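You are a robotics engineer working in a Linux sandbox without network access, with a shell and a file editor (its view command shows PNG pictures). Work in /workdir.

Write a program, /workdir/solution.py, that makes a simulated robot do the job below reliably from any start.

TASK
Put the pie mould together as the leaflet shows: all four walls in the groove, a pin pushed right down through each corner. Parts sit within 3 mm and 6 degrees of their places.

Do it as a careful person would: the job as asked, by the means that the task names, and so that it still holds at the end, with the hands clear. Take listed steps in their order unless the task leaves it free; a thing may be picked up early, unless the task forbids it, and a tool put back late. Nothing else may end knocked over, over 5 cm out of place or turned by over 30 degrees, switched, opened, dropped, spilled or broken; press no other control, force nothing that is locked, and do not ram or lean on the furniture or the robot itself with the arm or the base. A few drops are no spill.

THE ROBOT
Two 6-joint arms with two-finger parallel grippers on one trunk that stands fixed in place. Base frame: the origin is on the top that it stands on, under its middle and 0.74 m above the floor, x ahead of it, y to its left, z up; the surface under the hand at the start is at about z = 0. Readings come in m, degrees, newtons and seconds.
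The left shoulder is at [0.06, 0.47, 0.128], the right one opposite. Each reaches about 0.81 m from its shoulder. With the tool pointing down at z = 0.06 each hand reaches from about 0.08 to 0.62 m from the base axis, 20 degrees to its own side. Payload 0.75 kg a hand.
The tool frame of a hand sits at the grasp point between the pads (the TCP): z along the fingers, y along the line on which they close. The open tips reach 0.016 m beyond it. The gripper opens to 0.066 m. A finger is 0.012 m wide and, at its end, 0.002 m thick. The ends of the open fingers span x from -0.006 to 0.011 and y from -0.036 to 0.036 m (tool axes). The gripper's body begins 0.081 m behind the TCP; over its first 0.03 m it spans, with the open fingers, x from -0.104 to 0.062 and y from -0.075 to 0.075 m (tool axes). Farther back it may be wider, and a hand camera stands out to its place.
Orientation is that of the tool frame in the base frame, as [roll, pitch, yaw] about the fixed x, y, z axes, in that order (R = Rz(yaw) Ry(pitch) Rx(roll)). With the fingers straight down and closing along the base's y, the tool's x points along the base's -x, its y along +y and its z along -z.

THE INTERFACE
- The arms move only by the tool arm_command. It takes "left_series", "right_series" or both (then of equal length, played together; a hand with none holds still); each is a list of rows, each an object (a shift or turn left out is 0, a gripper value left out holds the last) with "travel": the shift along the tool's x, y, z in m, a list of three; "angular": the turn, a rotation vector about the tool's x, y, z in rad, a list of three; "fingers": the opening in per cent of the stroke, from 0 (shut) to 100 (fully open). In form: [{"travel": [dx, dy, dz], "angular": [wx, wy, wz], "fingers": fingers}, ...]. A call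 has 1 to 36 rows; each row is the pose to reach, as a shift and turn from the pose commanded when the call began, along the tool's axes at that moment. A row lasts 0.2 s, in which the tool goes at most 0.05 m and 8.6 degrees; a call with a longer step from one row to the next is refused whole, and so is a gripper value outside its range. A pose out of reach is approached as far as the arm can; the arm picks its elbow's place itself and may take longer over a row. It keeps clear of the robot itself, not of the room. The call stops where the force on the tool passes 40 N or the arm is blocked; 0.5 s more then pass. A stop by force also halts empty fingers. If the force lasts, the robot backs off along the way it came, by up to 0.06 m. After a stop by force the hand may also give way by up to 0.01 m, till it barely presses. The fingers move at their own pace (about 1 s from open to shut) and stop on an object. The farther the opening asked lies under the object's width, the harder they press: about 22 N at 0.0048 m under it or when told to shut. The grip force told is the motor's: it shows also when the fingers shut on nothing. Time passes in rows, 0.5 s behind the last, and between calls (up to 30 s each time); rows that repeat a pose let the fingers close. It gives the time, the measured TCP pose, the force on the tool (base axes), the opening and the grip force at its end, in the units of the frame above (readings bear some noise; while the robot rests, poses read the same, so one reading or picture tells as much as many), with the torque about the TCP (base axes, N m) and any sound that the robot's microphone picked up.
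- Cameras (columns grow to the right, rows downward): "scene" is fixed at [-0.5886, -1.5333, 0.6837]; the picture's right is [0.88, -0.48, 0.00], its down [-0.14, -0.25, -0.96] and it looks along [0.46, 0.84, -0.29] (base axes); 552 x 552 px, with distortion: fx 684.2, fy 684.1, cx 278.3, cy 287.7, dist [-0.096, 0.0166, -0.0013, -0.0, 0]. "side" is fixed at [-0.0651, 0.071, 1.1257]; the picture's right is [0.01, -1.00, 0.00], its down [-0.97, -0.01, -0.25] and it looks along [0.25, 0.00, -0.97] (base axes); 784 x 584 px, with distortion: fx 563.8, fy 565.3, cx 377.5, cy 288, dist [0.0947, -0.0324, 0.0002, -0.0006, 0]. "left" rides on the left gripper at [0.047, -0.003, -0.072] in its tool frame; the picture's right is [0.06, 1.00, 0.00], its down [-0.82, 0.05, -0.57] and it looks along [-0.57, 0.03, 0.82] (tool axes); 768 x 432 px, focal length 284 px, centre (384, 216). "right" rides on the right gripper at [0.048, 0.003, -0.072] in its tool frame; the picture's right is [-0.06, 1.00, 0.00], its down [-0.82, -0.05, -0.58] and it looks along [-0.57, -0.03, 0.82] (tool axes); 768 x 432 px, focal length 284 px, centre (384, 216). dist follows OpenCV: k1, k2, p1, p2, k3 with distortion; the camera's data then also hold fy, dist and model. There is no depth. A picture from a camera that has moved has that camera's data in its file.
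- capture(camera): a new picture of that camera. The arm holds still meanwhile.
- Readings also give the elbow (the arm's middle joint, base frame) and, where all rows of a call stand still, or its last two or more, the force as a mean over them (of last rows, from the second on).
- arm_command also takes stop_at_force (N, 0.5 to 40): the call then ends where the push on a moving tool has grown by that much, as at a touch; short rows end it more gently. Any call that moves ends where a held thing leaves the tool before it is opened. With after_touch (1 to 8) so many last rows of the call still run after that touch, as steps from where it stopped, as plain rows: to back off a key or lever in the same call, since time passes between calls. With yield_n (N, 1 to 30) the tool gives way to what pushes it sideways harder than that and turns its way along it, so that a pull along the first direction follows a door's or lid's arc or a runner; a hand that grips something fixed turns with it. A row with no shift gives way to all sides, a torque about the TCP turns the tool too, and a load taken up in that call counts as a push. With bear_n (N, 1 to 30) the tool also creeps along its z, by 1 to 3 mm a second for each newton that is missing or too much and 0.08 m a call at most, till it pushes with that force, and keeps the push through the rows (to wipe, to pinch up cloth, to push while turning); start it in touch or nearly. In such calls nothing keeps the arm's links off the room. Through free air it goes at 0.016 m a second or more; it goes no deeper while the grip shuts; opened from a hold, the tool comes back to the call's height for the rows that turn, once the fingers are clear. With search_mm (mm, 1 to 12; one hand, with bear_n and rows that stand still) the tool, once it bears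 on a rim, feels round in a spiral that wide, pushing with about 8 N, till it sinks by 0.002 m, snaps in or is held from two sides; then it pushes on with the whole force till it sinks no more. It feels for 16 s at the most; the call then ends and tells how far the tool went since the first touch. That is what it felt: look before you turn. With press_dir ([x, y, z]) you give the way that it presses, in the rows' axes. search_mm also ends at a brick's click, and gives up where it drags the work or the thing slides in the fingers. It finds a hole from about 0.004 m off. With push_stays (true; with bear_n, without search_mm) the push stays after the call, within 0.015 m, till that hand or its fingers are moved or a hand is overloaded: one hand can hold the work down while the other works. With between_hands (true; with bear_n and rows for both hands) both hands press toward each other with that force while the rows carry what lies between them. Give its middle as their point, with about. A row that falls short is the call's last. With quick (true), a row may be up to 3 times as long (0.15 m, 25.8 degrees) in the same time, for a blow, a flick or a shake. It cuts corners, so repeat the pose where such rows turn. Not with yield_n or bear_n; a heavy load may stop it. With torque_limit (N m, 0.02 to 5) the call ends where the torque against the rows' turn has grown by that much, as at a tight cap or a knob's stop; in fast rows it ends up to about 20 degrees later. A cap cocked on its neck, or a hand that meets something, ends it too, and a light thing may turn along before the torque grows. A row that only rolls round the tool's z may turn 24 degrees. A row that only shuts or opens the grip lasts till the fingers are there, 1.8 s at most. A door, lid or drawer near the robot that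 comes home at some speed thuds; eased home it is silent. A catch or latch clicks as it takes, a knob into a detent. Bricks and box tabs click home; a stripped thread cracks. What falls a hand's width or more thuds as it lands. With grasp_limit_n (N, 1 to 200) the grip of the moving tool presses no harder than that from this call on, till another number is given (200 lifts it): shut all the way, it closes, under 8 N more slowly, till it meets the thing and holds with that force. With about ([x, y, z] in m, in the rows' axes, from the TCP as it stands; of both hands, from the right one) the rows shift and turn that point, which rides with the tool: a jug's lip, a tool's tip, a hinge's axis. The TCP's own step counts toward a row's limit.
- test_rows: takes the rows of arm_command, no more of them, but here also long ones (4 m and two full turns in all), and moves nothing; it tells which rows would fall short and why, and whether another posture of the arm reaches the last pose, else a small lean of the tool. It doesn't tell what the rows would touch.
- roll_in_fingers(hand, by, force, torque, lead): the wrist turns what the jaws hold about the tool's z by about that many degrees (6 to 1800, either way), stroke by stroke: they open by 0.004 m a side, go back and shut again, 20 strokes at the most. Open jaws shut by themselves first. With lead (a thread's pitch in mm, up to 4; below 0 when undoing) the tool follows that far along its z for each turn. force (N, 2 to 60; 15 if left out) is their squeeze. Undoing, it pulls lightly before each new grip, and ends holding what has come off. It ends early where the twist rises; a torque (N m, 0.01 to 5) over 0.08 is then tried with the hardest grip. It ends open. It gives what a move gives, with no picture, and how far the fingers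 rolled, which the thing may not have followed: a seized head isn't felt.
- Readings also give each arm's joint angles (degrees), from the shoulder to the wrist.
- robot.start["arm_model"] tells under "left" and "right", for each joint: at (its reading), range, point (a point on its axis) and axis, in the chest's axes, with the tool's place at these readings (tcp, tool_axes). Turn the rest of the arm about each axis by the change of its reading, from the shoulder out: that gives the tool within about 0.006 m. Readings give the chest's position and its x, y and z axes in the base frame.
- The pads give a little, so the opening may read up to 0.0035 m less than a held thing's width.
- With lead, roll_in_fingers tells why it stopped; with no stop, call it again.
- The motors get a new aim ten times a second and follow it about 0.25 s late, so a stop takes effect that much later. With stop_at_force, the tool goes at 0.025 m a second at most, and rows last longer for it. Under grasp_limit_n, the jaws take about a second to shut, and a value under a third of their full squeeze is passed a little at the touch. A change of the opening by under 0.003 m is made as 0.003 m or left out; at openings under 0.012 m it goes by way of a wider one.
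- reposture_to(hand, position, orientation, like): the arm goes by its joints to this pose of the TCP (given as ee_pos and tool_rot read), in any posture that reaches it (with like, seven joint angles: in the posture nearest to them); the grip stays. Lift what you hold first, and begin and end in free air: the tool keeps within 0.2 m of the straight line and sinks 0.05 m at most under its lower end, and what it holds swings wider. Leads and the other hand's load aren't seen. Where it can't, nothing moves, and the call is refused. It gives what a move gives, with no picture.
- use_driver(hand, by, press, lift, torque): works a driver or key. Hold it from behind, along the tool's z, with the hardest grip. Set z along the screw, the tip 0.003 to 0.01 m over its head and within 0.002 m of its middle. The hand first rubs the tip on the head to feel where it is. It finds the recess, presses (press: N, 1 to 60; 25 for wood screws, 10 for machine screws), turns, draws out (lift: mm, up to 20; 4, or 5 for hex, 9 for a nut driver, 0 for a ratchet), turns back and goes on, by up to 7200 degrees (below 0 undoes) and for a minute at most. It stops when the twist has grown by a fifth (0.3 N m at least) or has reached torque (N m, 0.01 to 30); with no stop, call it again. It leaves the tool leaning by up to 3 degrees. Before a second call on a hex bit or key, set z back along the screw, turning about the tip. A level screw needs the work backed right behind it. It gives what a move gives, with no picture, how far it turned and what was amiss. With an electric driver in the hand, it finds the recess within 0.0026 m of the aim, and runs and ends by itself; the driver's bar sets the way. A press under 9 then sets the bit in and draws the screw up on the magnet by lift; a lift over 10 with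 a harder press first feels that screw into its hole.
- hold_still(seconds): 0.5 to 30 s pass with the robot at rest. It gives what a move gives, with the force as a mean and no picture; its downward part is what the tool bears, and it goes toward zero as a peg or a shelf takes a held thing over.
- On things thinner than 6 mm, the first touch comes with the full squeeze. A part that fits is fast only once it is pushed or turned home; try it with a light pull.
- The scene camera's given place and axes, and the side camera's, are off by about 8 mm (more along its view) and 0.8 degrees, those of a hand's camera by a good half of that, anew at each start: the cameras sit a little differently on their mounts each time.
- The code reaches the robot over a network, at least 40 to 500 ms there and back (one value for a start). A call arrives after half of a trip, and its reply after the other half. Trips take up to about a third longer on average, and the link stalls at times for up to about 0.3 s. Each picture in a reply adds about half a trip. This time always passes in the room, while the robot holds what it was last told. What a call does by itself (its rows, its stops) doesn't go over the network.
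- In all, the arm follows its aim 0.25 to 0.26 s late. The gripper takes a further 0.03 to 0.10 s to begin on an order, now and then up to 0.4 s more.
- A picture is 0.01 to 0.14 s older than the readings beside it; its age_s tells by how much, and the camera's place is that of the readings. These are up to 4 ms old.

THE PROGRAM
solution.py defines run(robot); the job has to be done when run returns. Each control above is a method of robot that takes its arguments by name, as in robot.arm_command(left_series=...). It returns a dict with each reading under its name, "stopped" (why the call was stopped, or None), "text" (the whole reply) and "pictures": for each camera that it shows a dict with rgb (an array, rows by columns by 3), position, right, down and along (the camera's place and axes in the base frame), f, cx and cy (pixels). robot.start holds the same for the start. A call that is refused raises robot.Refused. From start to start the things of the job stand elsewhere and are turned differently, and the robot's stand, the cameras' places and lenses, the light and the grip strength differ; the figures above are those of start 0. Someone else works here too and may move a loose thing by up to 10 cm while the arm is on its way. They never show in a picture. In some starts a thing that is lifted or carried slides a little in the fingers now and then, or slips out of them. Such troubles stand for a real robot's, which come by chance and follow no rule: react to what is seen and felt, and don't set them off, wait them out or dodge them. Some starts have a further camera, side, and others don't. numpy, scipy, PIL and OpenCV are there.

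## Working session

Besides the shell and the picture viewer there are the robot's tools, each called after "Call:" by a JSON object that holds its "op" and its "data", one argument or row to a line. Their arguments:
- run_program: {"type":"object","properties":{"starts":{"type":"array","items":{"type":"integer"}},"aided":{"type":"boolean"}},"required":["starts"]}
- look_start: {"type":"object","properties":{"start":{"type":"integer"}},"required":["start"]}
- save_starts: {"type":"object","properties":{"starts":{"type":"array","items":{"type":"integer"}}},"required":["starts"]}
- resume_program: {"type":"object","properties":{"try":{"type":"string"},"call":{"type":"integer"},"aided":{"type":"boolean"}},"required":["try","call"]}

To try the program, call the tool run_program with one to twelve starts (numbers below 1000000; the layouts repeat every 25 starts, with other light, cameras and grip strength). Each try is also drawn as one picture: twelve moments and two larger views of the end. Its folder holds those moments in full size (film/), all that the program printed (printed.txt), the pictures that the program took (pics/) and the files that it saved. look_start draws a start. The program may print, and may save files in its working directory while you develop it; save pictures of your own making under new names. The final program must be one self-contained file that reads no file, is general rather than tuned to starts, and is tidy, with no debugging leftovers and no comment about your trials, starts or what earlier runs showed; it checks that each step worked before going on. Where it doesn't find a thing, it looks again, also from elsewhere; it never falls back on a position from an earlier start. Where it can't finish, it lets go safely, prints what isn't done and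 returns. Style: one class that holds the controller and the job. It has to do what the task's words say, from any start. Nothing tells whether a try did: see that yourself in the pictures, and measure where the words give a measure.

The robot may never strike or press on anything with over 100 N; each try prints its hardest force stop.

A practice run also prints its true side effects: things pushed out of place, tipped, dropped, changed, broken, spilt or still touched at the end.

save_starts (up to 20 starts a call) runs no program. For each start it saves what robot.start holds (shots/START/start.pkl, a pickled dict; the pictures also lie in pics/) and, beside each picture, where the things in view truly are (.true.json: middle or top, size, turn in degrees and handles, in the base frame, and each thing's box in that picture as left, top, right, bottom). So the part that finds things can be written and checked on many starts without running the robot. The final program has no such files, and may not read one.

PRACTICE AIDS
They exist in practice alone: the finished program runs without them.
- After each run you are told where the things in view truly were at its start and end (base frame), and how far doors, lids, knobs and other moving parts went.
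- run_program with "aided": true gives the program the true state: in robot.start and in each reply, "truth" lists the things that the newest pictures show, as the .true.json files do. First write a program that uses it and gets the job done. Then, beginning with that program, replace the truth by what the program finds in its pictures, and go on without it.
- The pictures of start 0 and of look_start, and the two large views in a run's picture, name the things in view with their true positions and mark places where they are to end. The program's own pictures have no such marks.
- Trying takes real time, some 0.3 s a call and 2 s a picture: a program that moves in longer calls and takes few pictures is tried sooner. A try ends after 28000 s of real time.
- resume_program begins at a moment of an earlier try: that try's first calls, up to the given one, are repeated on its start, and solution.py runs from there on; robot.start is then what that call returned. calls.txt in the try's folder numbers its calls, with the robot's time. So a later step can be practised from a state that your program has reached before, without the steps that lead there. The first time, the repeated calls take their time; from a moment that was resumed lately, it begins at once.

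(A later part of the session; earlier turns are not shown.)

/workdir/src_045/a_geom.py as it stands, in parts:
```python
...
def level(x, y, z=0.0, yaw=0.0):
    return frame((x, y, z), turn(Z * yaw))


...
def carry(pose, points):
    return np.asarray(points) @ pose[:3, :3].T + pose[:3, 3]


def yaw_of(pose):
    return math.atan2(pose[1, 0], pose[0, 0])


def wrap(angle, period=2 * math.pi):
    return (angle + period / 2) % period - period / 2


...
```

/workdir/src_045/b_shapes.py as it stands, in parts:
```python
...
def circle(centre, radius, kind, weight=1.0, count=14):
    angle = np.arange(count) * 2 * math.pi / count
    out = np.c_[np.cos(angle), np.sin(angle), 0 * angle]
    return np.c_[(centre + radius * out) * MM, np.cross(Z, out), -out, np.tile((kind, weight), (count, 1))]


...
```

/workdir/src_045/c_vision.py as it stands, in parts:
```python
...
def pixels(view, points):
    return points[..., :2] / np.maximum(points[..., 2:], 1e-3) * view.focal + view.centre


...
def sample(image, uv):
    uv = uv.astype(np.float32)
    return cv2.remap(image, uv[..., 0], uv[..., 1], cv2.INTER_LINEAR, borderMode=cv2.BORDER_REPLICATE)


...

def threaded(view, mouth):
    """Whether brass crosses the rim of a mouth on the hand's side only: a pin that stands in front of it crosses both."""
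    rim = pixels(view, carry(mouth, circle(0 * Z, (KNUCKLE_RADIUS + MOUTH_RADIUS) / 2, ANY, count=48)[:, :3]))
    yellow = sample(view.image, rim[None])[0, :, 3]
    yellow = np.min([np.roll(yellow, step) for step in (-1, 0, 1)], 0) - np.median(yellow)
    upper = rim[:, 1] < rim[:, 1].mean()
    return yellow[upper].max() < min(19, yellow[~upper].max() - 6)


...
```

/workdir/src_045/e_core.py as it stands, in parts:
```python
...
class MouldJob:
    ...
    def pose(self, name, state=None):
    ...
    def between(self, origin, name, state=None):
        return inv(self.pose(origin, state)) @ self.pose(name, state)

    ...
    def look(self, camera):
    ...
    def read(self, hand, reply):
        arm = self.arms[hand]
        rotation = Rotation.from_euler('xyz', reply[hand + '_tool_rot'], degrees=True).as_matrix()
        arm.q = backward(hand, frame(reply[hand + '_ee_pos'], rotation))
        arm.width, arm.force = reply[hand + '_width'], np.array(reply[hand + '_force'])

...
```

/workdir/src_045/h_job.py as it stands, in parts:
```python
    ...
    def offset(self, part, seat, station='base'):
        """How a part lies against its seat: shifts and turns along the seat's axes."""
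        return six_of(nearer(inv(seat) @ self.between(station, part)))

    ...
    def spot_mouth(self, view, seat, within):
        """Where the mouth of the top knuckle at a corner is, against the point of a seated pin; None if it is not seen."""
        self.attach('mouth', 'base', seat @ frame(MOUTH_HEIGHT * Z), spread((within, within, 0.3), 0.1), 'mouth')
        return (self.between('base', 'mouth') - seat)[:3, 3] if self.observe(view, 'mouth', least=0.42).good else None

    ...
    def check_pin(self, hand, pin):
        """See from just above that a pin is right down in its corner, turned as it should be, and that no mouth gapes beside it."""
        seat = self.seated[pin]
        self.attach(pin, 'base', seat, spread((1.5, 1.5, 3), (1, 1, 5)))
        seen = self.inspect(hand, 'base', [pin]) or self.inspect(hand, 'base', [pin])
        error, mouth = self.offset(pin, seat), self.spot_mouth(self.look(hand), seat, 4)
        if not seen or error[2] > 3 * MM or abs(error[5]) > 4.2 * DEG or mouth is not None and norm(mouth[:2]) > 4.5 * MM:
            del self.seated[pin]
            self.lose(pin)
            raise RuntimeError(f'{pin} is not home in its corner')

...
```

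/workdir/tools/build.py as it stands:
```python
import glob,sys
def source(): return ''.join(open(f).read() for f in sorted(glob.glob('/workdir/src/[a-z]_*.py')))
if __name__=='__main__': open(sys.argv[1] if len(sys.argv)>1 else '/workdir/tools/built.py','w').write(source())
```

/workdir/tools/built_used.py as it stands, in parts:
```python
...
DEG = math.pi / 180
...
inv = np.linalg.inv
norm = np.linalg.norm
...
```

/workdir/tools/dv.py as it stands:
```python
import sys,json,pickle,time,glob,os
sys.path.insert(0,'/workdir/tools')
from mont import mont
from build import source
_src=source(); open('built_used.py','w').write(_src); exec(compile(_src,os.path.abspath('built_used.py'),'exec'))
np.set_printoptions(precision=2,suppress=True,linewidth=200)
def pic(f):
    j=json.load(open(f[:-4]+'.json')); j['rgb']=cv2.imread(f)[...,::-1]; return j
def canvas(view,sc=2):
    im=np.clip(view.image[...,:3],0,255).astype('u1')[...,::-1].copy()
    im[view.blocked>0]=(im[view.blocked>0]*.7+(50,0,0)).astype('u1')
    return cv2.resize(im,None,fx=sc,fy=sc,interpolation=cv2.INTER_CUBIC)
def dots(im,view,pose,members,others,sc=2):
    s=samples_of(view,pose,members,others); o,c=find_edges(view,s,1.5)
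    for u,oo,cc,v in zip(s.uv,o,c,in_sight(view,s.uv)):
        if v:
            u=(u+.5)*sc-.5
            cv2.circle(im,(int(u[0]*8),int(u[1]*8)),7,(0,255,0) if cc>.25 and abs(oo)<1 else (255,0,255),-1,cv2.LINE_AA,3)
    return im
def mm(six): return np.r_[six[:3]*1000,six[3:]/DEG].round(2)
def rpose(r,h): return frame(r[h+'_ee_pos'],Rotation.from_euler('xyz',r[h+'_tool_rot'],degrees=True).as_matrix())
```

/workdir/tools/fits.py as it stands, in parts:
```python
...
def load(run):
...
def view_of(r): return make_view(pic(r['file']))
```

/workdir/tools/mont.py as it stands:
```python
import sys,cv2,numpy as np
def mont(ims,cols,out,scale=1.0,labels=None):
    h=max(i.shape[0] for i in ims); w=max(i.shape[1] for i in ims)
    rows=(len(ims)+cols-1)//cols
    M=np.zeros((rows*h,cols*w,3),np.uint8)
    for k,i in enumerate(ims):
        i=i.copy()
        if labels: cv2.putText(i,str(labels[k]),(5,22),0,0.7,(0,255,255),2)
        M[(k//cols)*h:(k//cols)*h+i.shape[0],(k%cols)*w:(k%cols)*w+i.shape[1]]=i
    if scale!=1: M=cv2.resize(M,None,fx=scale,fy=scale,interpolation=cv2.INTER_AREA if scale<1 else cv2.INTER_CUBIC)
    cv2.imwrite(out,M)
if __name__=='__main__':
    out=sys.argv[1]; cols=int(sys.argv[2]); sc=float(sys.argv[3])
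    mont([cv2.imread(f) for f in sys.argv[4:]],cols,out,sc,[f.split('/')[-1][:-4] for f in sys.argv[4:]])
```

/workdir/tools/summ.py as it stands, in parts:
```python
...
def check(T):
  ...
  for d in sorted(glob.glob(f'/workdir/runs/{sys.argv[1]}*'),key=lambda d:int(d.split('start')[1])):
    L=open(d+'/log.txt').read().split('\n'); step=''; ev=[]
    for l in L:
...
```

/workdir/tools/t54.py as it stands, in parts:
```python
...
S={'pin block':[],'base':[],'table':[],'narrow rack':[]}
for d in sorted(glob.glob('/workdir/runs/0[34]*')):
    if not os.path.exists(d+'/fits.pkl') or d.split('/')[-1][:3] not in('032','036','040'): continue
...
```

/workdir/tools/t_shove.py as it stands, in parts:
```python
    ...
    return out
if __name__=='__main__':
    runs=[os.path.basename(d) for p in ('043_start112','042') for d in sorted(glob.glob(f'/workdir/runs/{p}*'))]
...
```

View /workdir/view/a.png

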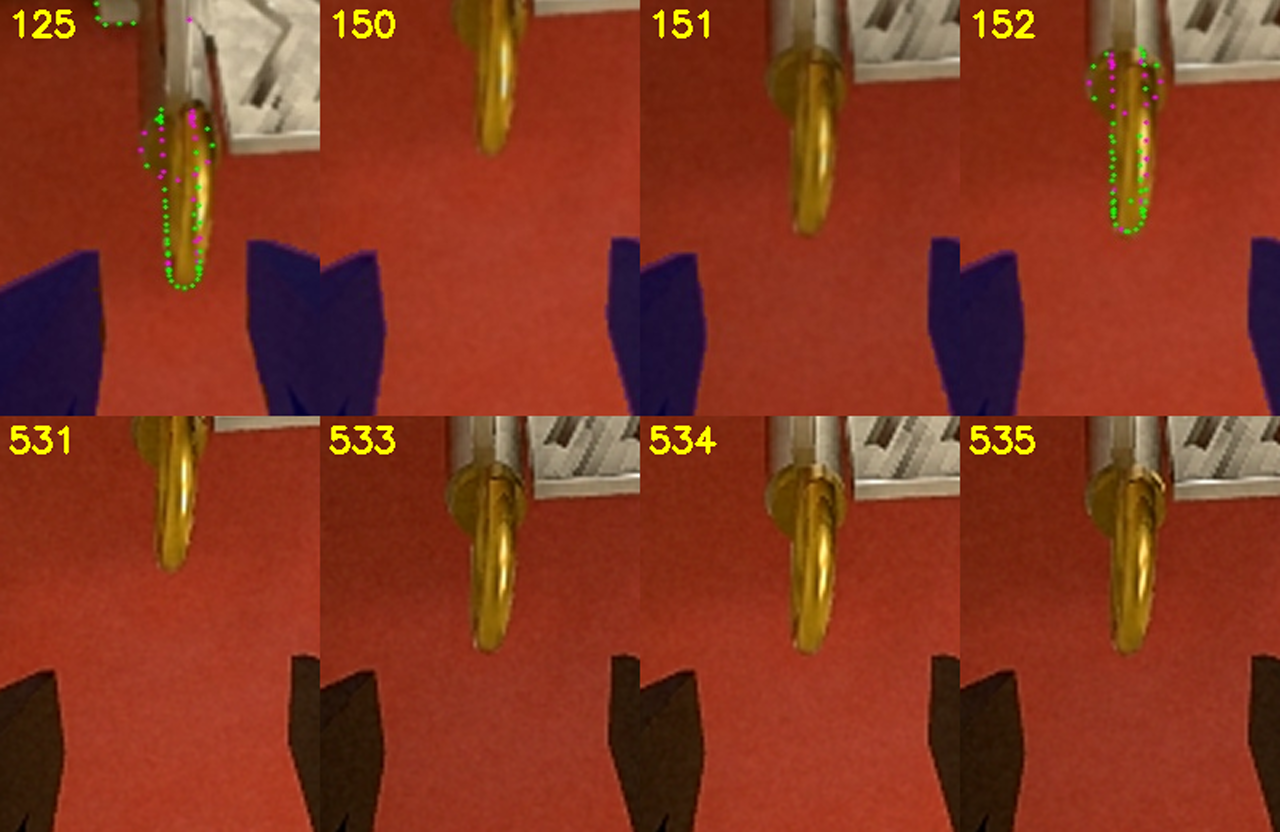

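```bash
cd /workdir && cat tools/fits.py; sed -n 1,200p tools/xl5.py
```

```text
from dv import *
def load(run):
    recs=[]; f=open(f'/workdir/runs/{run}/fits.pkl','rb')
    while True:
        try: recs.append(pickle.load(f))
        except EOFError: break
    pics={}
    for j in glob.glob(f'/workdir/runs/{run}/pics/*.json'):
        if 'true' in j: continue
        d=json.load(open(j)); pics[j[:-5]+'.png']=np.array(d['position'])
    for r in recs:
        r['run']=run; r['file']=min((k for k in pics if r['cam'].split()[0] in k.split('/')[-1]),key=lambda k:norm(pics[k]-r['at']))
    return recs
def view_of(r): return make_view(pic(r['file']))
from dv import *
from lay import things as lay_things
def put_stations(s,L,sig=.3):
    t=lay_things(L)
    for n,k in (('base','mould base'),('narrow rack',)*2,('wide rack',)*2,('pin block',)*2):
        if k in t: p=level(*t[k][0]['centre'][:2],0,t[k][0]['yaw']*DEG)
        else:
            w={'pin block':'corner pin','wide rack':'long mould wall','narrow rack':'short mould wall'}[k]
            q=np.array([x['centre'][:2] for x in t[w]]); p=level(*q.mean(0),0,t[w][0]['yaw']*DEG)
        s.attach(n,None,p,STATION_ERROR*sig,n)
    for m,k in KINDS.items():
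        for i,slot in enumerate(k.slots): s.attach(f'{m} {i}',k.store,slot,k.play,m)
    if 'leaflet' in t and 'leaflet' in SHAPES:
        x=t['leaflet'][0]; s.attach('leaflet',None,level(*x['centre'][:2],0,x['yaw']*DEG),STATION_ERROR*.1,'leaflet')
    s.hands={m:'left' if s.pose(k.store)[1,3]>0 else 'right' for m,k in KINDS.items()}
class Fake:
    def __init__(s,i): s.start=pickle.load(open(f'/workdir/shots/{i}/start.pkl','rb'))
class Counted:
    def __init__(s,r): s.r=r; s.calls=0; s.start=r.start; s.Refused=r.Refused; s.last=None
    def __getattr__(s,k):
        f=getattr(s.r,k)
        def g(**a): s.calls+=1; s.last=f(**a); return s.last
        return g
class Dev(MouldJob):
    n=0; quiet=False; step=''
    def __init__(s,robot): MouldJob.__init__(s,Counted(robot) if hasattr(robot,'Refused') else robot)
    def command(s,*a,**k):
        r=MouldJob.command(s,*a,**k)
        q=s.arms[a[0]].q; s.elbow=max(getattr(s,'elbow',(0,)),(round(abs(SHOULDERS[a[0]][1]+.3*math.sin(q[1])*math.sin(q[0])),3),s.step,s.robot.calls))
        if 'leant' in s.robot.last['text']: s.log('LEANT',[l for l in s.robot.last['text'].split('\n') if 'leant' in l])
        if not r:
            t=s.robot.last['text']; s.log(f'HALT #{s.robot.calls}',s.robot.last['stopped'],[l[:400] for l in t.split('\n') if 'reach' in l])
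        return r
    def observe(s,view,name,group=(),least=.33,mishaps=()):
        before=s.between(view.camera,name); t=time.time()
        slope=s.sensitivity(view.camera,name); rec=dict(cam=view.camera,at=view.pose[:3,3],name=name,pose=before,cover=slope@s.cover@slope.T+np.diag(spread(.1,.04)**2),step=s.step,parent=s.things[name].parent,
            members=[(s.things[m].model,s.between(name,m)) for m in (name,*group)],others=[(t_.model,s.between(view.camera,o)) for o,t_ in s.things.items() if t_.model and o!=name and o not in group])
        s.depth=getattr(s,'depth',0)+1; r=MouldJob.observe(s,view,name,group,least,mishaps); s.depth-=1
        if s.depth: s.log('  MISHAP',name); return r
        rec.update(match=r.match,result=r.pose,n=getattr(view,'n',s.n+1)); pickle.dump(rec,open('fits.pkl','ab'))
        if not hasattr(view,'im'): s.n+=1; view.im=canvas(view); view.n=s.n
        members=[(s.things[m].model,s.between(name,m)) for m in (name,*group)]
        others=[(t_.model,s.between(view.camera,o)) for o,t_ in s.things.items() if t_.model and o!=name and o not in group]
        dots(view.im,view,r.pose,members,others); cv2.imwrite(f'o{view.n:03d}.jpg',view.im)
        s.log(f'  o{view.n} {view.camera[0]} {name} m {r.match:.2f} n {r.seen:.0f} |x| {norm(r.x):.1f} d',mm(six_of(inv(before)@r.pose)).round(1),'' if r.good else 'BAD')
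        return r
    def log(s,*a): print(*a,file=open('log.txt','a'))
    def follow(s,hand,path,*a,**k):
        r=MouldJob.follow(s,hand,path,*a,**k); A=s.arms[hand]; P=forward(hand,A.q); G=forward(hand,path[-1])
        s.log(f'    f {hand[0]} {len(path)} err',mm(np.r_[carry(P,Z*.08)-carry(G,Z*.08),turn_vector(P[:3,:3]@G[:3,:3].T)]).round(1),A.force,A.width,f'z {P[2,3]:.3f} e {A.q[2]/DEG:.0f}','' if r else 'STOP')
        return r
    def grip(s,hand,*a,**k):
        MouldJob.grip(s,hand,*a,**k); s.log('   grip',hand[0],a,s.arms[hand].width,s.arms[hand].force)
    def trim(s,h,goal,point,*a,**k):
        r=MouldJob.trim(s,h,goal,point,*a,**k); P=s.pose(h)
        s.log('   trim',mm(np.r_[carry(P,point)-carry(goal,point),turn_vector(P[:3,:3]@goal[:3,:3].T)]).round(1)); return r
    def inspect(s,hand,station,parts=(),*a,**k):
        r=MouldJob.inspect(s,hand,station,parts,*a,**k)
        for p in parts if station=='base' else ():
            s.log('REL',p,min((mm(s.offset(p,seat)).round(1) for seat in KINDS[s.things[p].model].seats),key=lambda e:norm(e[:2])))
        return r
    def enter_pin(s,hand,pin,seat):
        r=MouldJob.enter_pin(s,hand,pin,seat); s.log('ENTER',r,(s.between(pin,'mouth')[:3,3]*1000).round(1) if 'mouth' in s.things else ''); return r
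    def measure_pin(s,hand,pin,seat):
        a=s.between(hand,pin); MouldJob.measure_pin(s,hand,pin,seat); s.log('SWING',mm(six_of(inv(a)@s.between(hand,pin))).round(1))
    def search(s,view,station,*a,**k):
        r=MouldJob.search(s,view,station,*a,**k)
        s.log('  search',view.camera[0],station,r and f'merit {r.merit:.2f} m {r.match:.2f} n {r.seen:.0f} at {(r.place[:2,3]*1000).round()} {yaw_of(r.place)/DEG:.0f}'); return r
    def attempt(s,step,*a):
        def g(*a):
            try: step(*a)
            except Exception as e:
                s.log('!! SETBACK',e,f'#{s.robot.calls}'); s.truth('')
                if not isinstance(e,RuntimeError): import traceback; s.log(traceback.format_exc())
                raise
        return MouldJob.attempt(s,step if step==s.back_off else g,*a)
    def truth(s,name,c='side'):
        t=[(x['name'][:5],x['centre'],x['yaw'],x['tilt']) for x in s.robot.capture(camera=c).get('truth',[]) if name in x['name']] if 'truth' in s.robot.start else None; s.log('truth',name,t); return t
    def tilts(s):
        if 'truth' in s.robot.start:
            b=s.pose('base')[:2,3]
            s.log('TILTS',[(x['name'][:5],x['centre'],x['tilt']) for x in s.robot.capture(camera='side').get('truth',[]) if 'wall' in x['name'] and norm(x['centre'][:2]-b)<.12])
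def _trace(n):
    f=getattr(MouldJob,n)
    def g(s,*a,**k):
        if n in('put_back','lay_down') and not s.arms[a[0]].load: return
        s.step=n; s.log('>>',n,*[x for x in a if isinstance(x,(str,list))],f'#{s.robot.calls}'); r=f(s,*a,**k)
        if n in ('seat_wall','straighten','oversee'): s.tilts()
        return r
    setattr(Dev,n,g)
for _n in ('slide_base','fetch','seat_wall','seat_pin','straighten','put_back','oversee','find','lay_down','check_pin','draw','review'): _trace(_n)
```

```bash
cd /workdir/tools && cat dv.py | head -30; cat > t_yaw.py <<'E'
from fits import *
import os
def cases():
    out=[]
    for d in sorted(glob.glob('/workdir/runs/0[34]*')):
        run=d.split('/')[-1]
        if int(run[:3])<36 or not os.path.exists(d+'/fits.pkl'): continue
        L=[l for l in open(d+'/log.txt') if l.startswith('truth')]
        if not L or '[' not in L[-1]: continue
        T=eval(L[-1][L[-1].index('['):]); b=[t for t in T if t[0]=='mould']
        if not b: continue
        last={}
        for r in load(run):
            if r['step']=='check_pin' and r['name'].startswith('pin ') and r['name']!='pin block' and r['parent']=='base': last[r['name']]=r
        for r in last.values():
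            v=view_of(r); p=(v.pose@r['pose'])[:2,3]
            t=min((t for t in T if t[0]=='corne'),key=lambda t:norm(p-t[1][:2]))
            if norm(p-t[1][:2])>.035 or abs(t[1][2]-.058)>.002: continue
            r['true']=(t[2]-b[0][2]+90)%180-90; r['base']=[q for m,q in r['others'] if m=='base'][0]; out.append(r)
    return out
if __name__=='__main__':
    C=cases(); pickle.dump(C,open('/workdir/view/yaw.pkl','wb'))
    A=np.array([(r['true'],wrap(yaw_of(inv(r['base'])@r['result']),math.pi)/DEG,r['match']) for r in C])
    print(len(A),np.std(A[:,0]),np.std(A[:,0]-A[:,1]))
    for r,a in zip(C,A):
        if abs(a[0])>=3 or abs(a[0]-a[1])>2.5: print(r['run'],r['name'],r['n'],a.round(2))
E
python t_yaw.py
```

```text
import sys,json,pickle,time,glob,os
sys.path.insert(0,'/workdir/tools')
from mont import mont
from build import source
_src=source(); open('built_used.py','w').write(_src); exec(compile(_src,os.path.abspath('built_used.py'),'exec'))
np.set_printoptions(precision=2,suppress=True,linewidth=200)
def pic(f):
    j=json.load(open(f[:-4]+'.json')); j['rgb']=cv2.imread(f)[...,::-1]; return j
def canvas(view,sc=2):
    im=np.clip(view.image[...,:3],0,255).astype('u1')[...,::-1].copy()
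    im[view.blocked>0]=(im[view.blocked>0]*.7+(50,0,0)).astype('u1')
    return cv2.resize(im,None,fx=sc,fy=sc,interpolation=cv2.INTER_CUBIC)
def dots(im,view,pose,members,others,sc=2):
    s=samples_of(view,pose,members,others); o,c=find_edges(view,s,1.5)
    for u,oo,cc,v in zip(s.uv,o,c,in_sight(view,s.uv)):
        if v:
            u=(u+.5)*sc-.5
            cv2.circle(im,(int(u[0]*8),int(u[1]*8)),7,(0,255,0) if cc>.25 and abs(oo)<1 else (255,0,255),-1,cv2.LINE_AA,3)
    return im
def mm(six): return np.r_[six[:3]*1000,six[3:]/DEG].round(2)
def rpose(r,h): return frame(r[h+'_ee_pos'],Rotation.from_euler('xyz',r[h+'_tool_rot'],degrees=True).as_matrix())
85 1.3124899076889953 1.3435449694529196
042_start122 pin 4 139 [-3.   -1.74  0.58]
045_start116 pin 1 94 [0.   2.62 0.48]
047_start124 pin 3 152 [-8.   -2.33  0.48]
047_start126 pin 2 191 [3.   2.22 0.57]
```

```bash
cd /workdir/tools && cat > t_yaw2.py <<'E'
from fits import *
C=pickle.load(open('/workdir/view/yaw.pkl','rb'))
ims=[]
for r in C:
    if abs(r['true'])<3: continue
    v=view_of(r); row=[]
    cov=r['cover'].copy(); cov[5]=cov[:,5]=0; cov[5,5]=(1*DEG)**2
    for psi in range(-12,13,3):
        f=fit(v,r['pose']@level(0,0,0,psi*DEG),r['members'],r['others'],cov); row.append(f'{psi}:{f.score:.1f}')
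        if r['true']==-8 and psi%6==0 or psi==-9 and r['true']==-8:
            im=dots(canvas(v,6),v,f.pose,r['members'],r['others'],6); u=(pixels(v,carry(f.pose,.09*Z))*6).astype(int); ims.append(im[u[1]-220:u[1]+220,u[0]-100:u[0]+100])
    print(r['run'],r['true'],*row)
mont(ims,6,'/workdir/view/a.png',1,[str(i) for i in (-12,-9,-6,0,6,12)])
E
python t_yaw2.py
```

```text
042_start122 -3.0 -12:5.6 -9:7.6 -6:12.6 -3:16.1 0:14.0 3:8.7 6:6.5 9:2.8 12:1.6
047_start124 -8.0 -12:9.5 -9:8.2 -6:11.2 -3:11.5 0:8.4 3:7.1 6:5.5 9:4.9 12:3.4
047_start126 3.0 -12:4.2 -9:5.8 -6:7.1 -3:9.8 0:13.9 3:15.0 6:8.9 9:4.8 12:4.5
```

View /workdir/view/a.png

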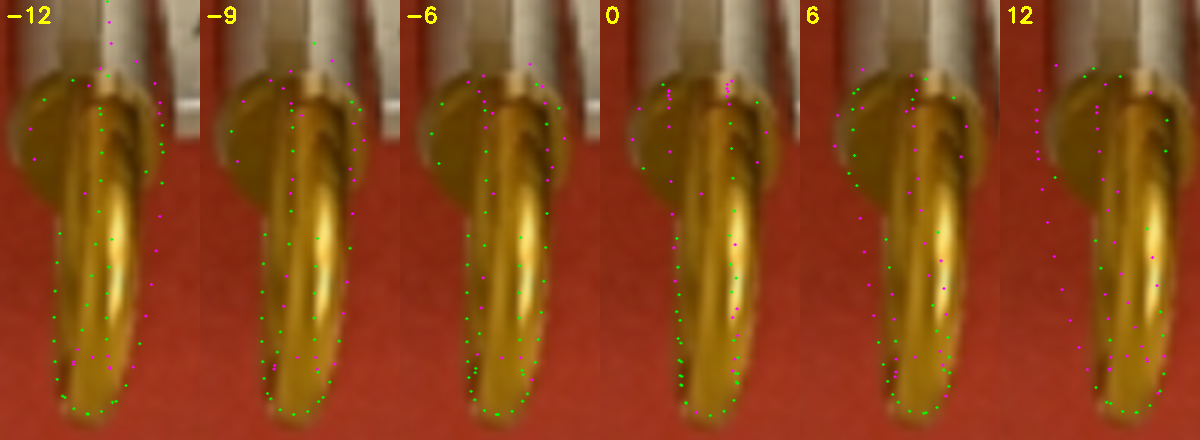

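```bash
cd /workdir/tools && cat > t_yaw3.py <<'E'
from fits import *
C=pickle.load(open('/workdir/view/yaw.pkl','rb'))
def eye_turn(view, pose, lo=15, hi=55, r=2.0, dbg=None):
    around, turns = circle(0 * Z, 1, ANY, count=48)[:, :3], np.radians(np.arange(-16, 17))
    core = np.r_[PIN_EYE * MM * Z + (EYE_RADIUS - 2) * around[:, [0, 2, 1]], (PIN_SHAFT + 1.5) * MM * Z + 3 * around[::4], [(PIN_SHAFT + 1.5) * MM * Z]]
    grid = pixels(view, carry(pose, core)).mean(0) + np.stack(np.meshgrid(np.arange(-20, 20, 0.5), np.arange(-40, 40, 0.5)), -1)
    yellow, scores = sample(view.image, grid)[..., 3], []
    yellow = np.clip(yellow - np.median(yellow), lo, hi)
    for angle in turns:
        points = carry(pose @ level(0, 0, 0, angle), core)
        gaps = norm(grid[6:-6, 6:-6, None] - pixels(view, points), axis=3) - r * MM * view.focal[0] / points[:, 2]
        m=np.clip(0.5 - gaps.min(2)/2, 0, 1).astype(np.float32)
        scores.append(cv2.matchTemplate(yellow, m, cv2.TM_CCOEFF_NORMED).max())
    if dbg is not None: dbg.append(cv2.cvtColor(((yellow-lo)/(hi-lo)*255).astype('u1'),cv2.COLOR_GRAY2BGR))
    return turns[np.argmax(scores)],max(scores)
V=[view_of(r) for r in C]
for lo,hi,rr in ((10,50,2),(20,60,2),(25,45,2),(10,90,2),(20,60,2.2)):
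    t=time.time(); D=[]
    A=np.array([(r['true'],wrap(yaw_of(inv(r['base'])@r['result']),math.pi)/DEG,*eye_turn(v,r['result'],lo,hi,rr,D)) for r,v in zip(C,V)])
    e=A[:,1]+A[:,2]/DEG-A[:,0]
    print(lo,hi,rr,'std',e.std().round(2),'max',np.abs(e).max().round(1),'corr min',A[:,3].min().round(2),np.median(A[:,3]).round(2),(A[:,1]+A[:,2]/DEG)[np.abs(A[:,0])>=3],round((time.time()-t)/len(C),2))
    if (lo,hi,rr)==(20,60,2): mont(D[::3],15,'/workdir/view/a.png',1,[f'{x:.0f}' for x in e[::3]])
E
python t_yaw3.py
```

```text
10 50 2 std 1.59 max 6.6 corr min 0.78 0.9 [-2.74 -6.33  4.22] 0.66
20 60 2 std 2.2 max 9.7 corr min 0.73 0.87 [-2.74  1.67  3.22] 0.67
25 45 2 std 2.15 max 9.7 corr min 0.67 0.87 [-2.74  1.67  4.22] 0.72
10 90 2 std 2.17 max 9.7 corr min 0.76 0.87 [-2.74  1.67  3.22] 0.69
20 60 2.2 std 2.56 max 9.7 corr min 0.69 0.86 [-1.74  1.67  3.22] 0.71
```

View /workdir/view/a.png

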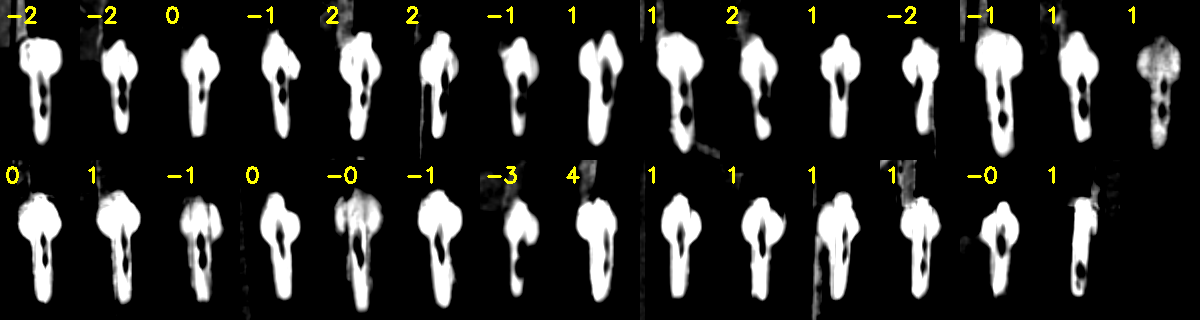

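```bash
cd /workdir/tools && cat > t_yaw3.py <<'E'
from fits import *
C=pickle.load(open('/workdir/view/yaw.pkl','rb'))
def masks(view,pose,r):
    around, turns = circle(0 * Z, 1, ANY, count=48)[:, :3], np.radians(np.arange(-16, 17))
    core = np.r_[PIN_EYE * MM * Z + (EYE_RADIUS - 2) * around[:, [0, 2, 1]], (PIN_SHAFT + 1.5) * MM * Z + 3 * around[::4], [(PIN_SHAFT + 1.5) * MM * Z]]
    grid = pixels(view, carry(pose, core)).mean(0) + np.stack(np.meshgrid(np.arange(-20, 20, 0.5), np.arange(-40, 40, 0.5)), -1)
    M=[]
    for angle in turns:
        points = carry(pose @ level(0, 0, 0, angle), core)
        M.append((norm(grid[6:-6, 6:-6, None] - pixels(view, points), axis=3) - r * MM * view.focal[0] / points[:, 2]).min(2))
    return sample(view.image,grid),M,turns
K=[masks(view_of(r),r['result'],2) for r in C]
pickle.dump(K,open('/workdir/view/yawK.pkl','wb'))
E
python t_yaw3.py; cat > t_yaw4.py <<'E'
from fits import *
C=pickle.load(open('/workdir/view/yaw.pkl','rb')); K=pickle.load(open('/workdir/view/yawK.pkl','rb'))
true=np.array([r['true'] for r in C]); meas=np.array([wrap(yaw_of(inv(r['base'])@r['result']),math.pi)/DEG for r in C])
def go(name,f,grow=0,soft=2,show=False):
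    out=[];D=[]
    for im,M,turns in K:
        y=f(im).astype('f4'); s=np.array([cv2.matchTemplate(y,np.clip(.5-(m-grow)/soft,0,1).astype('f4'),cv2.TM_CCOEFF_NORMED).max() for m in M])
        out.append((turns[s.argmax()]/DEG,s.max())); D.append(cv2.cvtColor(((y-y.min())/(y.max()-y.min())*255).astype('u1'),cv2.COLOR_GRAY2BGR))
    out=np.array(out); e=meas+out[:,0]-true
    print(name,grow,soft,'std',e.std().round(2),'worst',np.sort(np.abs(e))[-4:].round(1),'corr',out[:,1].min().round(2),np.median(out[:,1]).round(2),(meas+out[:,0])[np.abs(true)>=3])
    if show: o=np.argsort(-np.abs(e))[:30]; mont([D[i] for i in o],15,'/workdir/view/a.png',1,[f'{e[i]:.0f}' for i in o])
def gb(im,lo,hi): y=im[...,1]-im[...,2]; return np.clip(y-np.median(y),lo,hi)
def both(im,lo=5,hi=40): 
    y=np.maximum(im[...,1]-im[...,2]-np.median(im[...,1]-im[...,2]),im[...,3]-np.median(im[...,3])); return np.clip(y,lo,hi)
def closed(y,k=17): return cv2.morphologyEx(y.astype('f4'),cv2.MORPH_CLOSE,np.ones((k,1),'u1'))
for g in (0,-.5,.5):
  go('gb 5 40',lambda im:gb(im,5,40),g); go('gb 10 60',lambda im:gb(im,10,60),g); go('both',both,g,show=g==0); go('both 10 60',lambda im:both(im,10,60),g)
E
python t_yaw4.py
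```

```text
gb 5 40 0 2 std 1.54 worst [3.4 3.9 4.6 4.9] corr 0.76 0.96 [-2.74 -7.33  2.22]
gb 10 60 0 2 std 2.06 worst [3.9 4.4 4.6 4.9] corr 0.65 0.92 [-2.74 -5.33  1.22]
both 0 2 std 1.44 worst [3.6 3.7 3.9 5.6] corr 0.78 0.93 [-2.74 -8.33  4.22]
both 10 60 0 2 std 1.37 worst [3.  3.1 3.9 4.6] corr 0.84 0.95 [-2.74 -6.33  3.22]
gb 5 40 -0.5 2 std 1.58 worst [3.1 3.2 3.5 3.9] corr 0.78 0.95 [-5.74 -8.33  3.22]
gb 10 60 -0.5 2 std 1.48 worst [3.6 3.7 3.9 4.9] corr 0.69 0.93 [-2.74 -7.33  2.22]
both -0.5 2 std 2.16 worst [4.7 5.1 5.4 5.6] corr 0.76 0.92 [-4.74 -9.33  4.22]
both 10 60 -0.5 2 std 1.29 worst [3.1 3.1 3.9 4.6] corr 0.87 0.94 [-2.74 -7.33  4.22]
gb 5 40 0.5 2 std 2.03 worst [4.3 4.4 4.6 4.9] corr 0.73 0.95 [-2.74 -5.33  1.22]
gb 10 60 0.5 2 std 2.63 worst [4.6 4.9 5.3 6.9] corr 0.61 0.89 [-2.74 -4.33  1.22]
both 0.5 2 std 1.59 worst [3.6 3.9 4.1 6.6] corr 0.79 0.93 [-2.74 -6.33  3.22]
both 10 60 0.5 2 std 1.99 worst [3.9 4.1 4.9 5.6] corr 0.81 0.93 [-2.74 -5.33  3.22]
```

View /workdir/view/a.png

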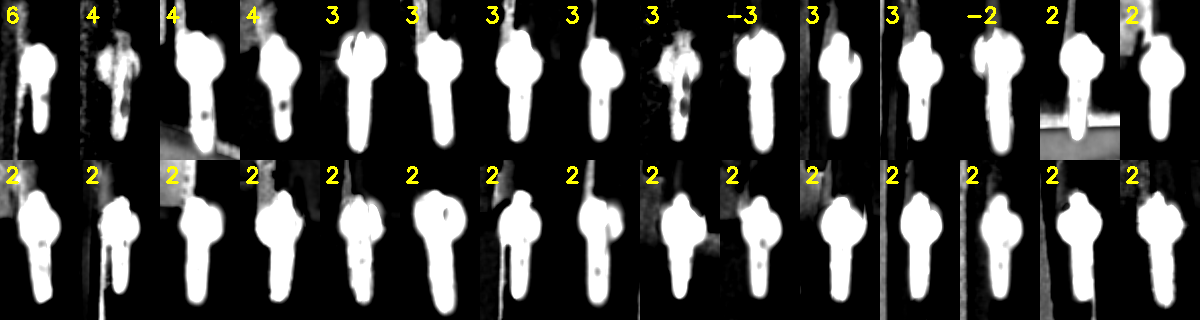

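```bash
cd /workdir && sed -n 712,730p runs/047_start124/log.txt | cut -c1-170; grep -n "" runs/047_start126/log.txt | awk -F: '$1>=700' | grep -A44 "put_back right #405" | tail -22 | cut -c1-170; cat src/d_arm.py | sed -n 45,100p
```

```text
    f r 3 err [-3.6 -1.5 -0.5 -0.3  0.8 -0. ] [-0.3 -1.5 -0.9] 0.0029 z 0.196 e 60 
    f r 3 err [ 0.1  1.4  0.7  0.3  0.  -0.2] [0.7 2.9 0.3] 0.0029 z 0.197 e 60 
    f r 3 err [ 0.7  1.   0.2  0.2 -0.1 -0.2] [0.4 4.  1.4] 0.0029 z 0.197 e 60 
    f r 3 err [-0.4 -2.8 -1.9 -0.6  0.1 -0. ] [ 0.2  1.2 -0.7] 0.0029 z 0.195 e 60 
    f r 3 err [ 0.1  0.4  0.9  0.  -0.  -0. ] [-0.3  0.8 -0.9] 0.0029 z 0.196 e 60 
   trim [-0.   1.1 10.3  0.2 -0.   0. ]
    f r 10 err [ 0.3  1.4 -1.5  0.2 -0.1  0.1] [-0.2 -1.2  0.4] 0.0029 z 0.173 e 60 
  o120 r mouth m 0.67 n 42 |x| 0.4 d [ 0.7 -0.1  0.3  0.  -0.   0. ] 
ENTER True [-0.3  0.5 13.8]
  o121 r base m 0.65 n 48 |x| 0.3 d [-0.4  0.3  0.2  0.   0.1 -0. ] 
    f r 8 err [ 1.1  1.8 -0.7 -0.1  0.   0.1] [0.5 5.5 1.4] 0.0029 z 0.159 e 66 
  o122 r base m 0.65 n 47 |x| 0.3 d [-0.3  0.   0.   0.1  0.1  0. ] 
    f r 10 err [0.1 2.3 3.2 0.5 0.  0.3] [1.1 3.3 0.7] 0.0029 z 0.144 e 69 
  o123 r base m 0.72 n 46 |x| 0.3 d [-0.1  0.3  0.3  0.1  0.1  0.1] 
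    f r 18 err [ 2.   3.6  3.7  0.7 -0.3  0.2] [0.6 0.3 9.7] 0.0029 z 0.107 e 74 
  o124 r base m 0.68 n 50 |x| 0.4 d [-0.3  0.2  0.6  0.2  0.2 -0. ] 
   grip r (0.016,) 0.0158 [-0.3 -1.   4.7]
    f r 8 err [ 0.9  0.7 -2.2 -0.1 -0.   0.1] [ 0.1  0.6 -1.8] 0.0158 z 0.143 e 68 
>> check_pin right pin 3 #429
726:    f r 10 err [-3.  -5.7 -4.4 -0.9  0.3  0.6] [-0.2  0.2 -1.9] 0.0027 z 0.188 e 133 
727:    f r 4 err [ 1.  -6.2 -2.3 -0.5 -0.1  0.2] [-1.8  0.9  0.8] 0.0027 z 0.219 e 128 
728:  search r pin block merit 1.03 m 0.47 n 181 at [  86. -246.] 74
729:  o105 r pin block m 0.66 n 109 |x| 0.4 d [ 0.2  1.1  0.   0.2  0.  -0.1] 
730:  MISHAP pin 1
731:  o105 r pin 1 m 0.51 n 76 |x| 3.1 d [-15.1   1.9   3.4   1.1   8.4   0. ] 
732:    f r 8 err [-0.6  1.7 -0.1  0.   0.  -0.1] [1.2 0.5 0.8] 0.0027 z 0.172 e 139 
733:  o106 r pin block m 0.77 n 100 |x| 0.3 d [-0.4  0.1  0.2 -0.  -0.  -0. ] 
734:  MISHAP pin 1
735:  o106 r pin 1 m 0.60 n 75 |x| 1.2 d [ 2.6  0.6 -1.9  0.3 -0.2 -0.2] 
736:    f r 6 err [-0.7  1.   0.   0.1  0.2 -0.3] [0.8 0.5 1.4] 0.0027 z 0.142 e 145 
737:  o107 r pin block m 0.69 n 111 |x| 0.3 d [-0.3  0.2 -0.1  0.   0.  -0. ] 
738:  o107 r pin 1 m 0.60 n 78 |x| 1.0 d [ 0.3  0.  -0.8  0.1  0.5 -0.2] 
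739:    f r 3 err [ 0.4  0.5 -0.1  0.1  0.   0. ] [-1.   1.   0.6] 0.0027 z 0.142 e 145 
740:    f r 3 err [-0.2  0.4 -0.1  0.1 -0.1  0. ] [1.8 0.3 0.6] 0.0027 z 0.141 e 145 
741:   trim [-0.3  0.4  0.8 -0.7  0.2  0. ]
742:    f r 9 err [ 0.1  1.2  0.6 -0.1 -0.1  0.1] [-0.7  0.4  0.5] 0.0027 z 0.127 e 148 
743:    f r 8 err [ 1.5  0.9 -1.1 -0.5 -0.3 -0.4] [ 0.8 -0.8  1.2] 0.0027 z 0.111 e 151 
744:  o108 r pin block m 0.67 n 102 |x| 0.2 d [ 0.4 -0.1  0.   0.  -0.1  0. ] 
745:  o108 r pin 1 m 0.60 n 56 |x| 0.5 d [ 0.5  0.2 -0.4  0.2 -0.  -0.3] 
746:    f r 5 err [ 0.   2.   0.9 -0.2  0.1 -0.9] [0.5 2.2 1.9] 0.0027 z 0.106 e 152 
747:   grip r (0.025,) 0.0248 [-0.2  1.8  1. ]

def rows_between(hand, start, end):
    """Joint angles from start (left out) to end, in the fewest steps that each fit into one row of a call."""
    for count in itertools.count(2):
        steps = np.linspace(start, start + wrap(end - start), count)
        poses = np.array([forward(hand, q) for q in steps])
        motions = np.array([six_of(pose) for pose in inv(poses[:-1]) @ poses[1:]])
        if norm(motions[:, :3], axis=1).max() < 0.042 and norm(motions[:, 3:], axis=1).max() < 7.2 * DEG:
            return steps[1:]


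def plan_error(pose, goal, point):
    """How a pose differs from a goal as seen from above: the shift of a point of it, and 50 mm for each radian."""
    return np.r_[(carry(pose, point) - carry(goal, point))[:2], 0.05 * turn_vector(pose[:3, :3] @ goal[:3, :3].T)[2]]


def pointing_down(position, yaw=0.0, tilt=0.0):
    """A tool pose with the camera behind the fingers, which face yaw and are tilted forward."""
    return frame(position, turn(Z * yaw) @ turn(-Y * tilt) @ np.diag([-1.0, 1.0, -1.0]))


def hand_balls(opening):
    """Balls (centre and radius, tool frame) that hold the gripper and a margin round it."""
    half = opening / MM / 2
    sided = np.array([(3, half + 1, 10, 10), (0, half + 8, -15, 20), (0, half + 10, -45, 30), (2, 39, -91, 47)])
    middle = [(-85, 0, -118, 39), (40, 0, -88, 32), (0, 0, -150, 65), (0, 0, -210, 66)]
    return np.vstack([sided, sided * (1, -1, 1, 1), middle]) * MM


def crowding(poses, balls, obstacles):
    """For each pose, a cost for how deep its balls reach into obstacles, each a pose, a box and a rounding."""
    centres = np.einsum('...ij,mj->...mi', poses[..., :3, :3], balls[:, :3]) + poses[..., None, :3, 3]
    cost = np.zeros(poses.shape[:-2])
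    for pose, (low, high), rounding in obstacles:
        local = carry(inv(pose), centres)
        depth = balls[:, 3] + rounding - norm(local - np.clip(local, low, high), axis=-1)
        cost += (np.maximum(depth.max(-1), 0) / (10 * MM)) ** 2
    return cost


def strain(hand, poses):
    """For each tool pose, a cost that passes 1 near full stretch, the waist or the roll's end, or with the elbow far out."""
    wrist = poses[..., :3, 3] - HAND_LENGTH * poses[..., :3, 2] - SHOULDERS[hand]
    span, radius = norm(wrist, axis=-1), norm(wrist[..., :2], axis=-1)
    facing = -poses[..., :2, 0] / norm(poses[..., :2, 0], axis=-1, keepdims=True)
    roll = np.arccos(np.clip((facing * wrist[..., :2]).sum(-1) / radius, -1, 1))
    opening = np.arccos(np.clip((span ** 2 + UPPER_ARM @ UPPER_ARM - FOREARM ** 2) / (2 * span * norm(UPPER_ARM)), -1, 1))
    lean = np.arctan2(radius, wrist[..., 2]) - opening - math.atan2(UPPER_ARM[0], UPPER_ARM[2])
    elbow = np.abs(SHOULDERS[hand][1] + UPPER_ARM[2] * np.sin(lean) * wrist[..., 1] / radius)
    excess = np.array([(span - 0.55) / 0.025, (0.13 - radius) / 0.03, (elbow - 0.62) / 0.02,
                       (roll / DEG - 135) / 15, (roll / DEG - 164) / 2.5])
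    return (np.maximum(excess, 0) ** 2).sum(0) + 0.03 * roll


ROBOT_PARTS = [(frame(), (-0.1 * Z, 0.04 * Z), 0.054), (frame((0.011, 0, 0.06), turn(-20 * DEG * Y)), (0 * Z, 0.7 * Z), 0.028),
               *[(frame(shoulder * (1, 1, 0)), (0 * Z, 0.14 * Z), 0.05) for shoulder in SHOULDERS.values()]]
```

```bash
cd /workdir && python - <<'E'
import sys; sys.path.insert(0,'/workdir/tools'); from sub import sub
sub('src/c_vision.py',('''def threaded(view, mouth):''','''def eye_turn(view, pose):
    """The turn about its shaft that makes a pin's eye, seen nearly edge on, cover best what is brass in the picture."""
    around, turns = circle(0 * Z, 1, ANY, count=48)[:, :3], np.radians(np.arange(-16, 17))
    core = np.r_[PIN_EYE * MM * Z + (EYE_RADIUS - 2) * around[:, [0, 2, 1]], (PIN_SHAFT + 1.5) * MM * Z + 3 * around[::4]]
    grid = pixels(view, carry(pose, core)).mean(0) + np.dstack(np.meshgrid(np.arange(-20, 20, 0.5), np.arange(-40, 40, 0.5)))
    colours, scores = sample(view.image, grid), []
    brass = np.clip(np.maximum(*(plane - np.median(plane) for plane in (colours[..., 1] - colours[..., 2], colours[..., 3]))), 10, 60)
    for angle in turns:
        points = carry(pose @ level(0, 0, 0, angle), core)
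        gaps = norm(grid[6:-6, 6:-6, None] - pixels(view, points), axis=3) - 2 * MM * view.focal[0] / points[:, 2]
        scores.append(cv2.matchTemplate(brass, np.clip(0.25 - gaps.min(2) / 2, 0, 1).astype(np.float32), cv2.TM_CCOEFF_NORMED).max())
    return turns[np.argmax(scores)]


def threaded(view, mouth):'''))
sub('src/h_job.py',('''        error, mouth = self.offset(pin, seat), self.spot_mouth(self.look(hand), seat, 4)
        if not seen or error[2] > 3 * MM or abs(error[5]) > 4.2 * DEG or mouth is not None and norm(mouth[:2]) > 4.5 * MM:''',
'''        view, error = self.look(hand), self.offset(pin, seat)
        twist, mouth = error[5] + eye_turn(view, self.between(view.camera, pin)), self.spot_mouth(view, seat, 4)
        if not seen or error[2] > 3 * MM or abs(twist) > 5 * DEG or mouth is not None and norm(mouth[:2]) > 4.5 * MM:'''))
E
cd tools; python - <<'E'
from fits import *
C=pickle.load(open('/workdir/view/yaw.pkl','rb'))
A=np.array([(r['true'],(wrap(yaw_of(inv(r['base'])@r['result']),math.pi)+eye_turn(view_of(r),r['result']))/DEG) for r in C])
print((A[:,0]-A[:,1]).std(),A[np.argsort(-np.abs(A[:,1]))[:8]].T)
E
cd ..; awk '/fetch .* pin 2/{c++} c==1' runs/045_start116/log.txt | grep -v "search\|REL" | cut -c1-150 | head -64
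```

```text
1.2786327597010063 [[-8.    0.    3.    1.    0.    2.    2.    2.  ]
 [-7.33  4.62  4.22  4.06  3.93  3.88  3.79  3.68]]
>> fetch left pin 2 #365
    f l 15 err [ 0.3 -1.9  4.2 -0.7 -0.3  0.3] [ 1.  -1.5  1.5] 0.0255 z 0.194 e 127 
  o97 l pin block m 0.75 n 109 |x| 0.6 d [ 1.6  0.1  0.8 -0.  -0.2  0.1] 
  o97 l pin 2 m 0.43 n 62 |x| 0.8 d [-0.1 -0.1  0.   1.5 -0.4  1.6] 
    f l 9 err [ 0.8  0.1  0.7  0.1  0.2 -0.3] [-0.1 -0.1  1.1] 0.0255 z 0.141 e 134 
  o98 l pin block m 0.70 n 125 |x| 0.6 d [-0.2  0.6 -0.4  0.  -0.1 -0.1] 
  o98 l pin 2 m 0.45 n 72 |x| 0.6 d [-0.1 -0.2 -0.1 -0.   0.2  0.5] 
    f l 7 err [-2.6  0.1  1.1 -0.1  0.1 -0.4] [-0.3 -0.8  1.4] 0.0255 z 0.108 e 140 
    f l 3 err [ 0.9 -0.2 -1.5 -0.1 -0.1  0.6] [-1.4  0.8 -0.9] 0.0255 z 0.106 e 140 
  o99 l pin block m 0.69 n 104 |x| 0.9 d [ 0.1  0.7 -0.6  0.1 -0.2  0. ] 
  o99 l pin 2 m 0.37 n 78 |x| 0.7 d [-0.1 -0.2 -0.1 -0.2  0.1  0.3] 
    f l 3 err [ 2.8 -1.4 -0.1 -0.1 -0.2  0.1] [-1.3  0.5 -0.8] 0.0255 z 0.105 e 140 
    f l 3 err [ 0.6  0.   0.1 -0.  -0.1 -0. ] [-0.1  0.2 -1.3] 0.0255 z 0.105 e 140 
   trim [ 0.4  0.   1.4  0.2  0.9 -0. ]
   grip l (0, 6) 0.0031 [-0.5  0.8  0. ]
>> draw left pin 2 pin block #375
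    f l 4 err [-0.2  0.4 -0.3  0.1  0.3  0.3] [ 1.7  0.4 -0.2] 0.0031 z 0.108 e 141 
    f l 8 err [-0.8 -0.  -1.6  0.   0.1  0.1] [ 0.9  1.1 -1.5] 0.0031 z 0.127 e 138 
  o100 l pin block m 0.71 n 104 |x| 0.4 d [-0.   0.6  0.   0.   0.1 -0.4] 
  o100 l pin 2 m 0.46 n 64 |x| 0.5 d [-2.2  0.1 -0.2  0.1  1.   0.1] 
    f l 13 err [ 0.6  1.2  1.2  0.2 -0.1 -0.1] [ 0.   0.7 -1.9] 0.0031 z 0.211 e 124 
>> seat_pin left pin 2 #379
!! SETBACK pin 2 has slipped out of the fingers #380
truth  [('mould', [0.153, 0.056, 0.007], 76.0, 0), ('short', [0.13, -0.033, 0.044], 166.0, 0), ('long ', [0.188, 0.047, 0.044], 75.0, 0), ('short', [0
   grip l (0.02,) 0.0201 [-0.1  0.  -0.2]
```

```bash
cd /workdir && python - <<'E'
import glob,re,sys,math,os
import numpy as np
sys.path.insert(0,'tools'); from summ import check
n=0
for d in sorted(glob.glob('runs/0*')):
    k=int(d[5:8])
    if k<22 or k in (25,30,37,41,43,44) or not os.path.exists(d+'/log.txt'): continue
    L=open(d+'/log.txt').read().split('\n'); n+=1; step=''
    for i,l in enumerate(L):
        if l.startswith('>>'): step=l[3:]
        if l.startswith('!!') and 'slipped' in l:
            T=[x for x in L if x.startswith('truth') and '[' in x]
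            try: E=eval(T[-1][T[-1].index('['):]); res=check(E)[:4]
            except Exception as e: E=[]; res='?'
            b=[t for t in E if t[0]=='mould']
            ly=[(t[0],t[1],t[2],t[3]) for t in E if t[3]>20 and t[0]!='leafl']
            print(d[5:],step,'|',l[11:].replace('has slipped out of the fingers',''),res,ly,b and ly and b[0][1:3])
print(n)
E
```

```text
026_start60 seat_pin right pin 3 | pin 3  FAIL [('corne', [0.625, -0.479, 0.004], -142.0, 78)] ([0.19, -0.046, 0.007], -57.0)
027_start64 put_back right | long wall 1  FAIL [('long ', [0.172, -0.191, 0.009], 94.0, 80)] ([0.151, 0.016, 0.007], 104.0)
028_start67 seat_wall left short wall 1 | short wall 1  FAIL [('short', [0.115, 0.099, 0.02], 85.0, 90)] ([0.098, 0.09, 0.007], -78.0)
028_start70 seat_wall right short wall 1 | short wall 1  FAIL [] []
031_start60 fetch right short wall 2 | short wall 2  FAIL [] []
031_start60 fetch left long wall 2 | long wall 2  FAIL [] []
031_start71 fetch right long wall 1 | long wall 1  FAIL [] []
032_start70 fetch right short wall 2 #62 | short wall 2  OK 1 [] []
036_start79 fetch left short wall 2 #65 | short wall 2  FAIL [('short', [0.217, 0.422, 0.024], -30.0, 92)] ([0.188, 0.063, 0.007], -72.0)
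036_start79 seat_wall left short wall 2 #93 | short wall 2  FAIL [('short', [0.217, 0.422, 0.024], -30.0, 92)] ([0.188, 0.063, 0.007], -72.0)
038_start88 seat_wall right short wall 1 #76 | short wall 1  #95 OK 1 [] []
038_start88 seat_pin right pin 2 #353 | pin 2  #370 OK 1 [] []
038_start89 seat_wall right long wall 2 #193 | long wall 2  #211 FAIL [] []
038_start90 seat_wall left long wall 1 #123 | long wall 1  #139 OK 1 [] []
038_start90 seat_pin right pin 4 #410 | pin 4  #430 OK 1 [] []
039_start89 seat_wall right long wall 2 #173 | long wall 2  #192 OK 1 [] []
039_start92 seat_wall right long wall 1 #127 | long wall 1  #153 OK 1 [] []
039_start92 seat_pin left pin 1 #584 | pin 1  #603 OK 1 [] []
040_start103 fetch left short wall 1 #29 | short wall 1  #39 OK 1 [] []
040_start105 fetch right long wall 1 #107 | long wall 1  #117 OK 1 [] []
040_start105 fetch left pin 4 #419 | pin 4  #429 OK 1 [] []
040_start96 seat_wall left short wall 1 #54 | short wall 1  #55 FAIL [('short', [0.043, 0.173, 0.009], 165.0, 83)] ([0.186, 0.073, 0.007], 36.0)
042_start112 fetch left pin 1 #234 | pin 1  #245 FAIL [('corne', [0.174, 0.275, 0.014], 83.0, 75), ('corne', [0.47, -0.083, -0.736], 130.0, 87), ('corne', [0.897, 0.541, -0.736], 87.0, 87), ('corne', [1.12, 0.423, -0.736], -84.0, 87)] ([0.22, 0.082, 0.007], 108.0)
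042_start112 find #486 | pin 1  #547 FAIL [('corne', [0.174, 0.275, 0.014], 83.0, 75), ('corne', [0.47, -0.083, -0.736], 130.0, 87), ('corne', [0.897, 0.541, -0.736], 87.0, 87), ('corne', [1.12, 0.423, -0.736], -84.0, 87)] ([0.22, 0.082, 0.007], 108.0)
042_start116 fetch right long wall 2 #133 | long wall 2  #147 FAIL [('long ', [0.313, -0.517, 0.002], -3.0, 90)] ([0.135, 0.063, 0.007], 65.0)
042_start118 seat_wall left short wall 1 #44 | short wall 1  #45 OK 1 [] []
045_start116 seat_wall right long wall 2 #202 | long wall 2  #203 FAIL [('corne', [0.304, 0.109, 0.004], -102.0, 87)] ([0.153, 0.056, 0.007], 76.0)
045_start116 seat_pin left pin 2 #379 | pin 2  #380 FAIL [('corne', [0.304, 0.109, 0.004], -102.0, 87)] ([0.153, 0.056, 0.007], 76.0)
047_start125 draw right pin 2 pin block #271 | pin 2  #275 OK 1 [] []
92
```

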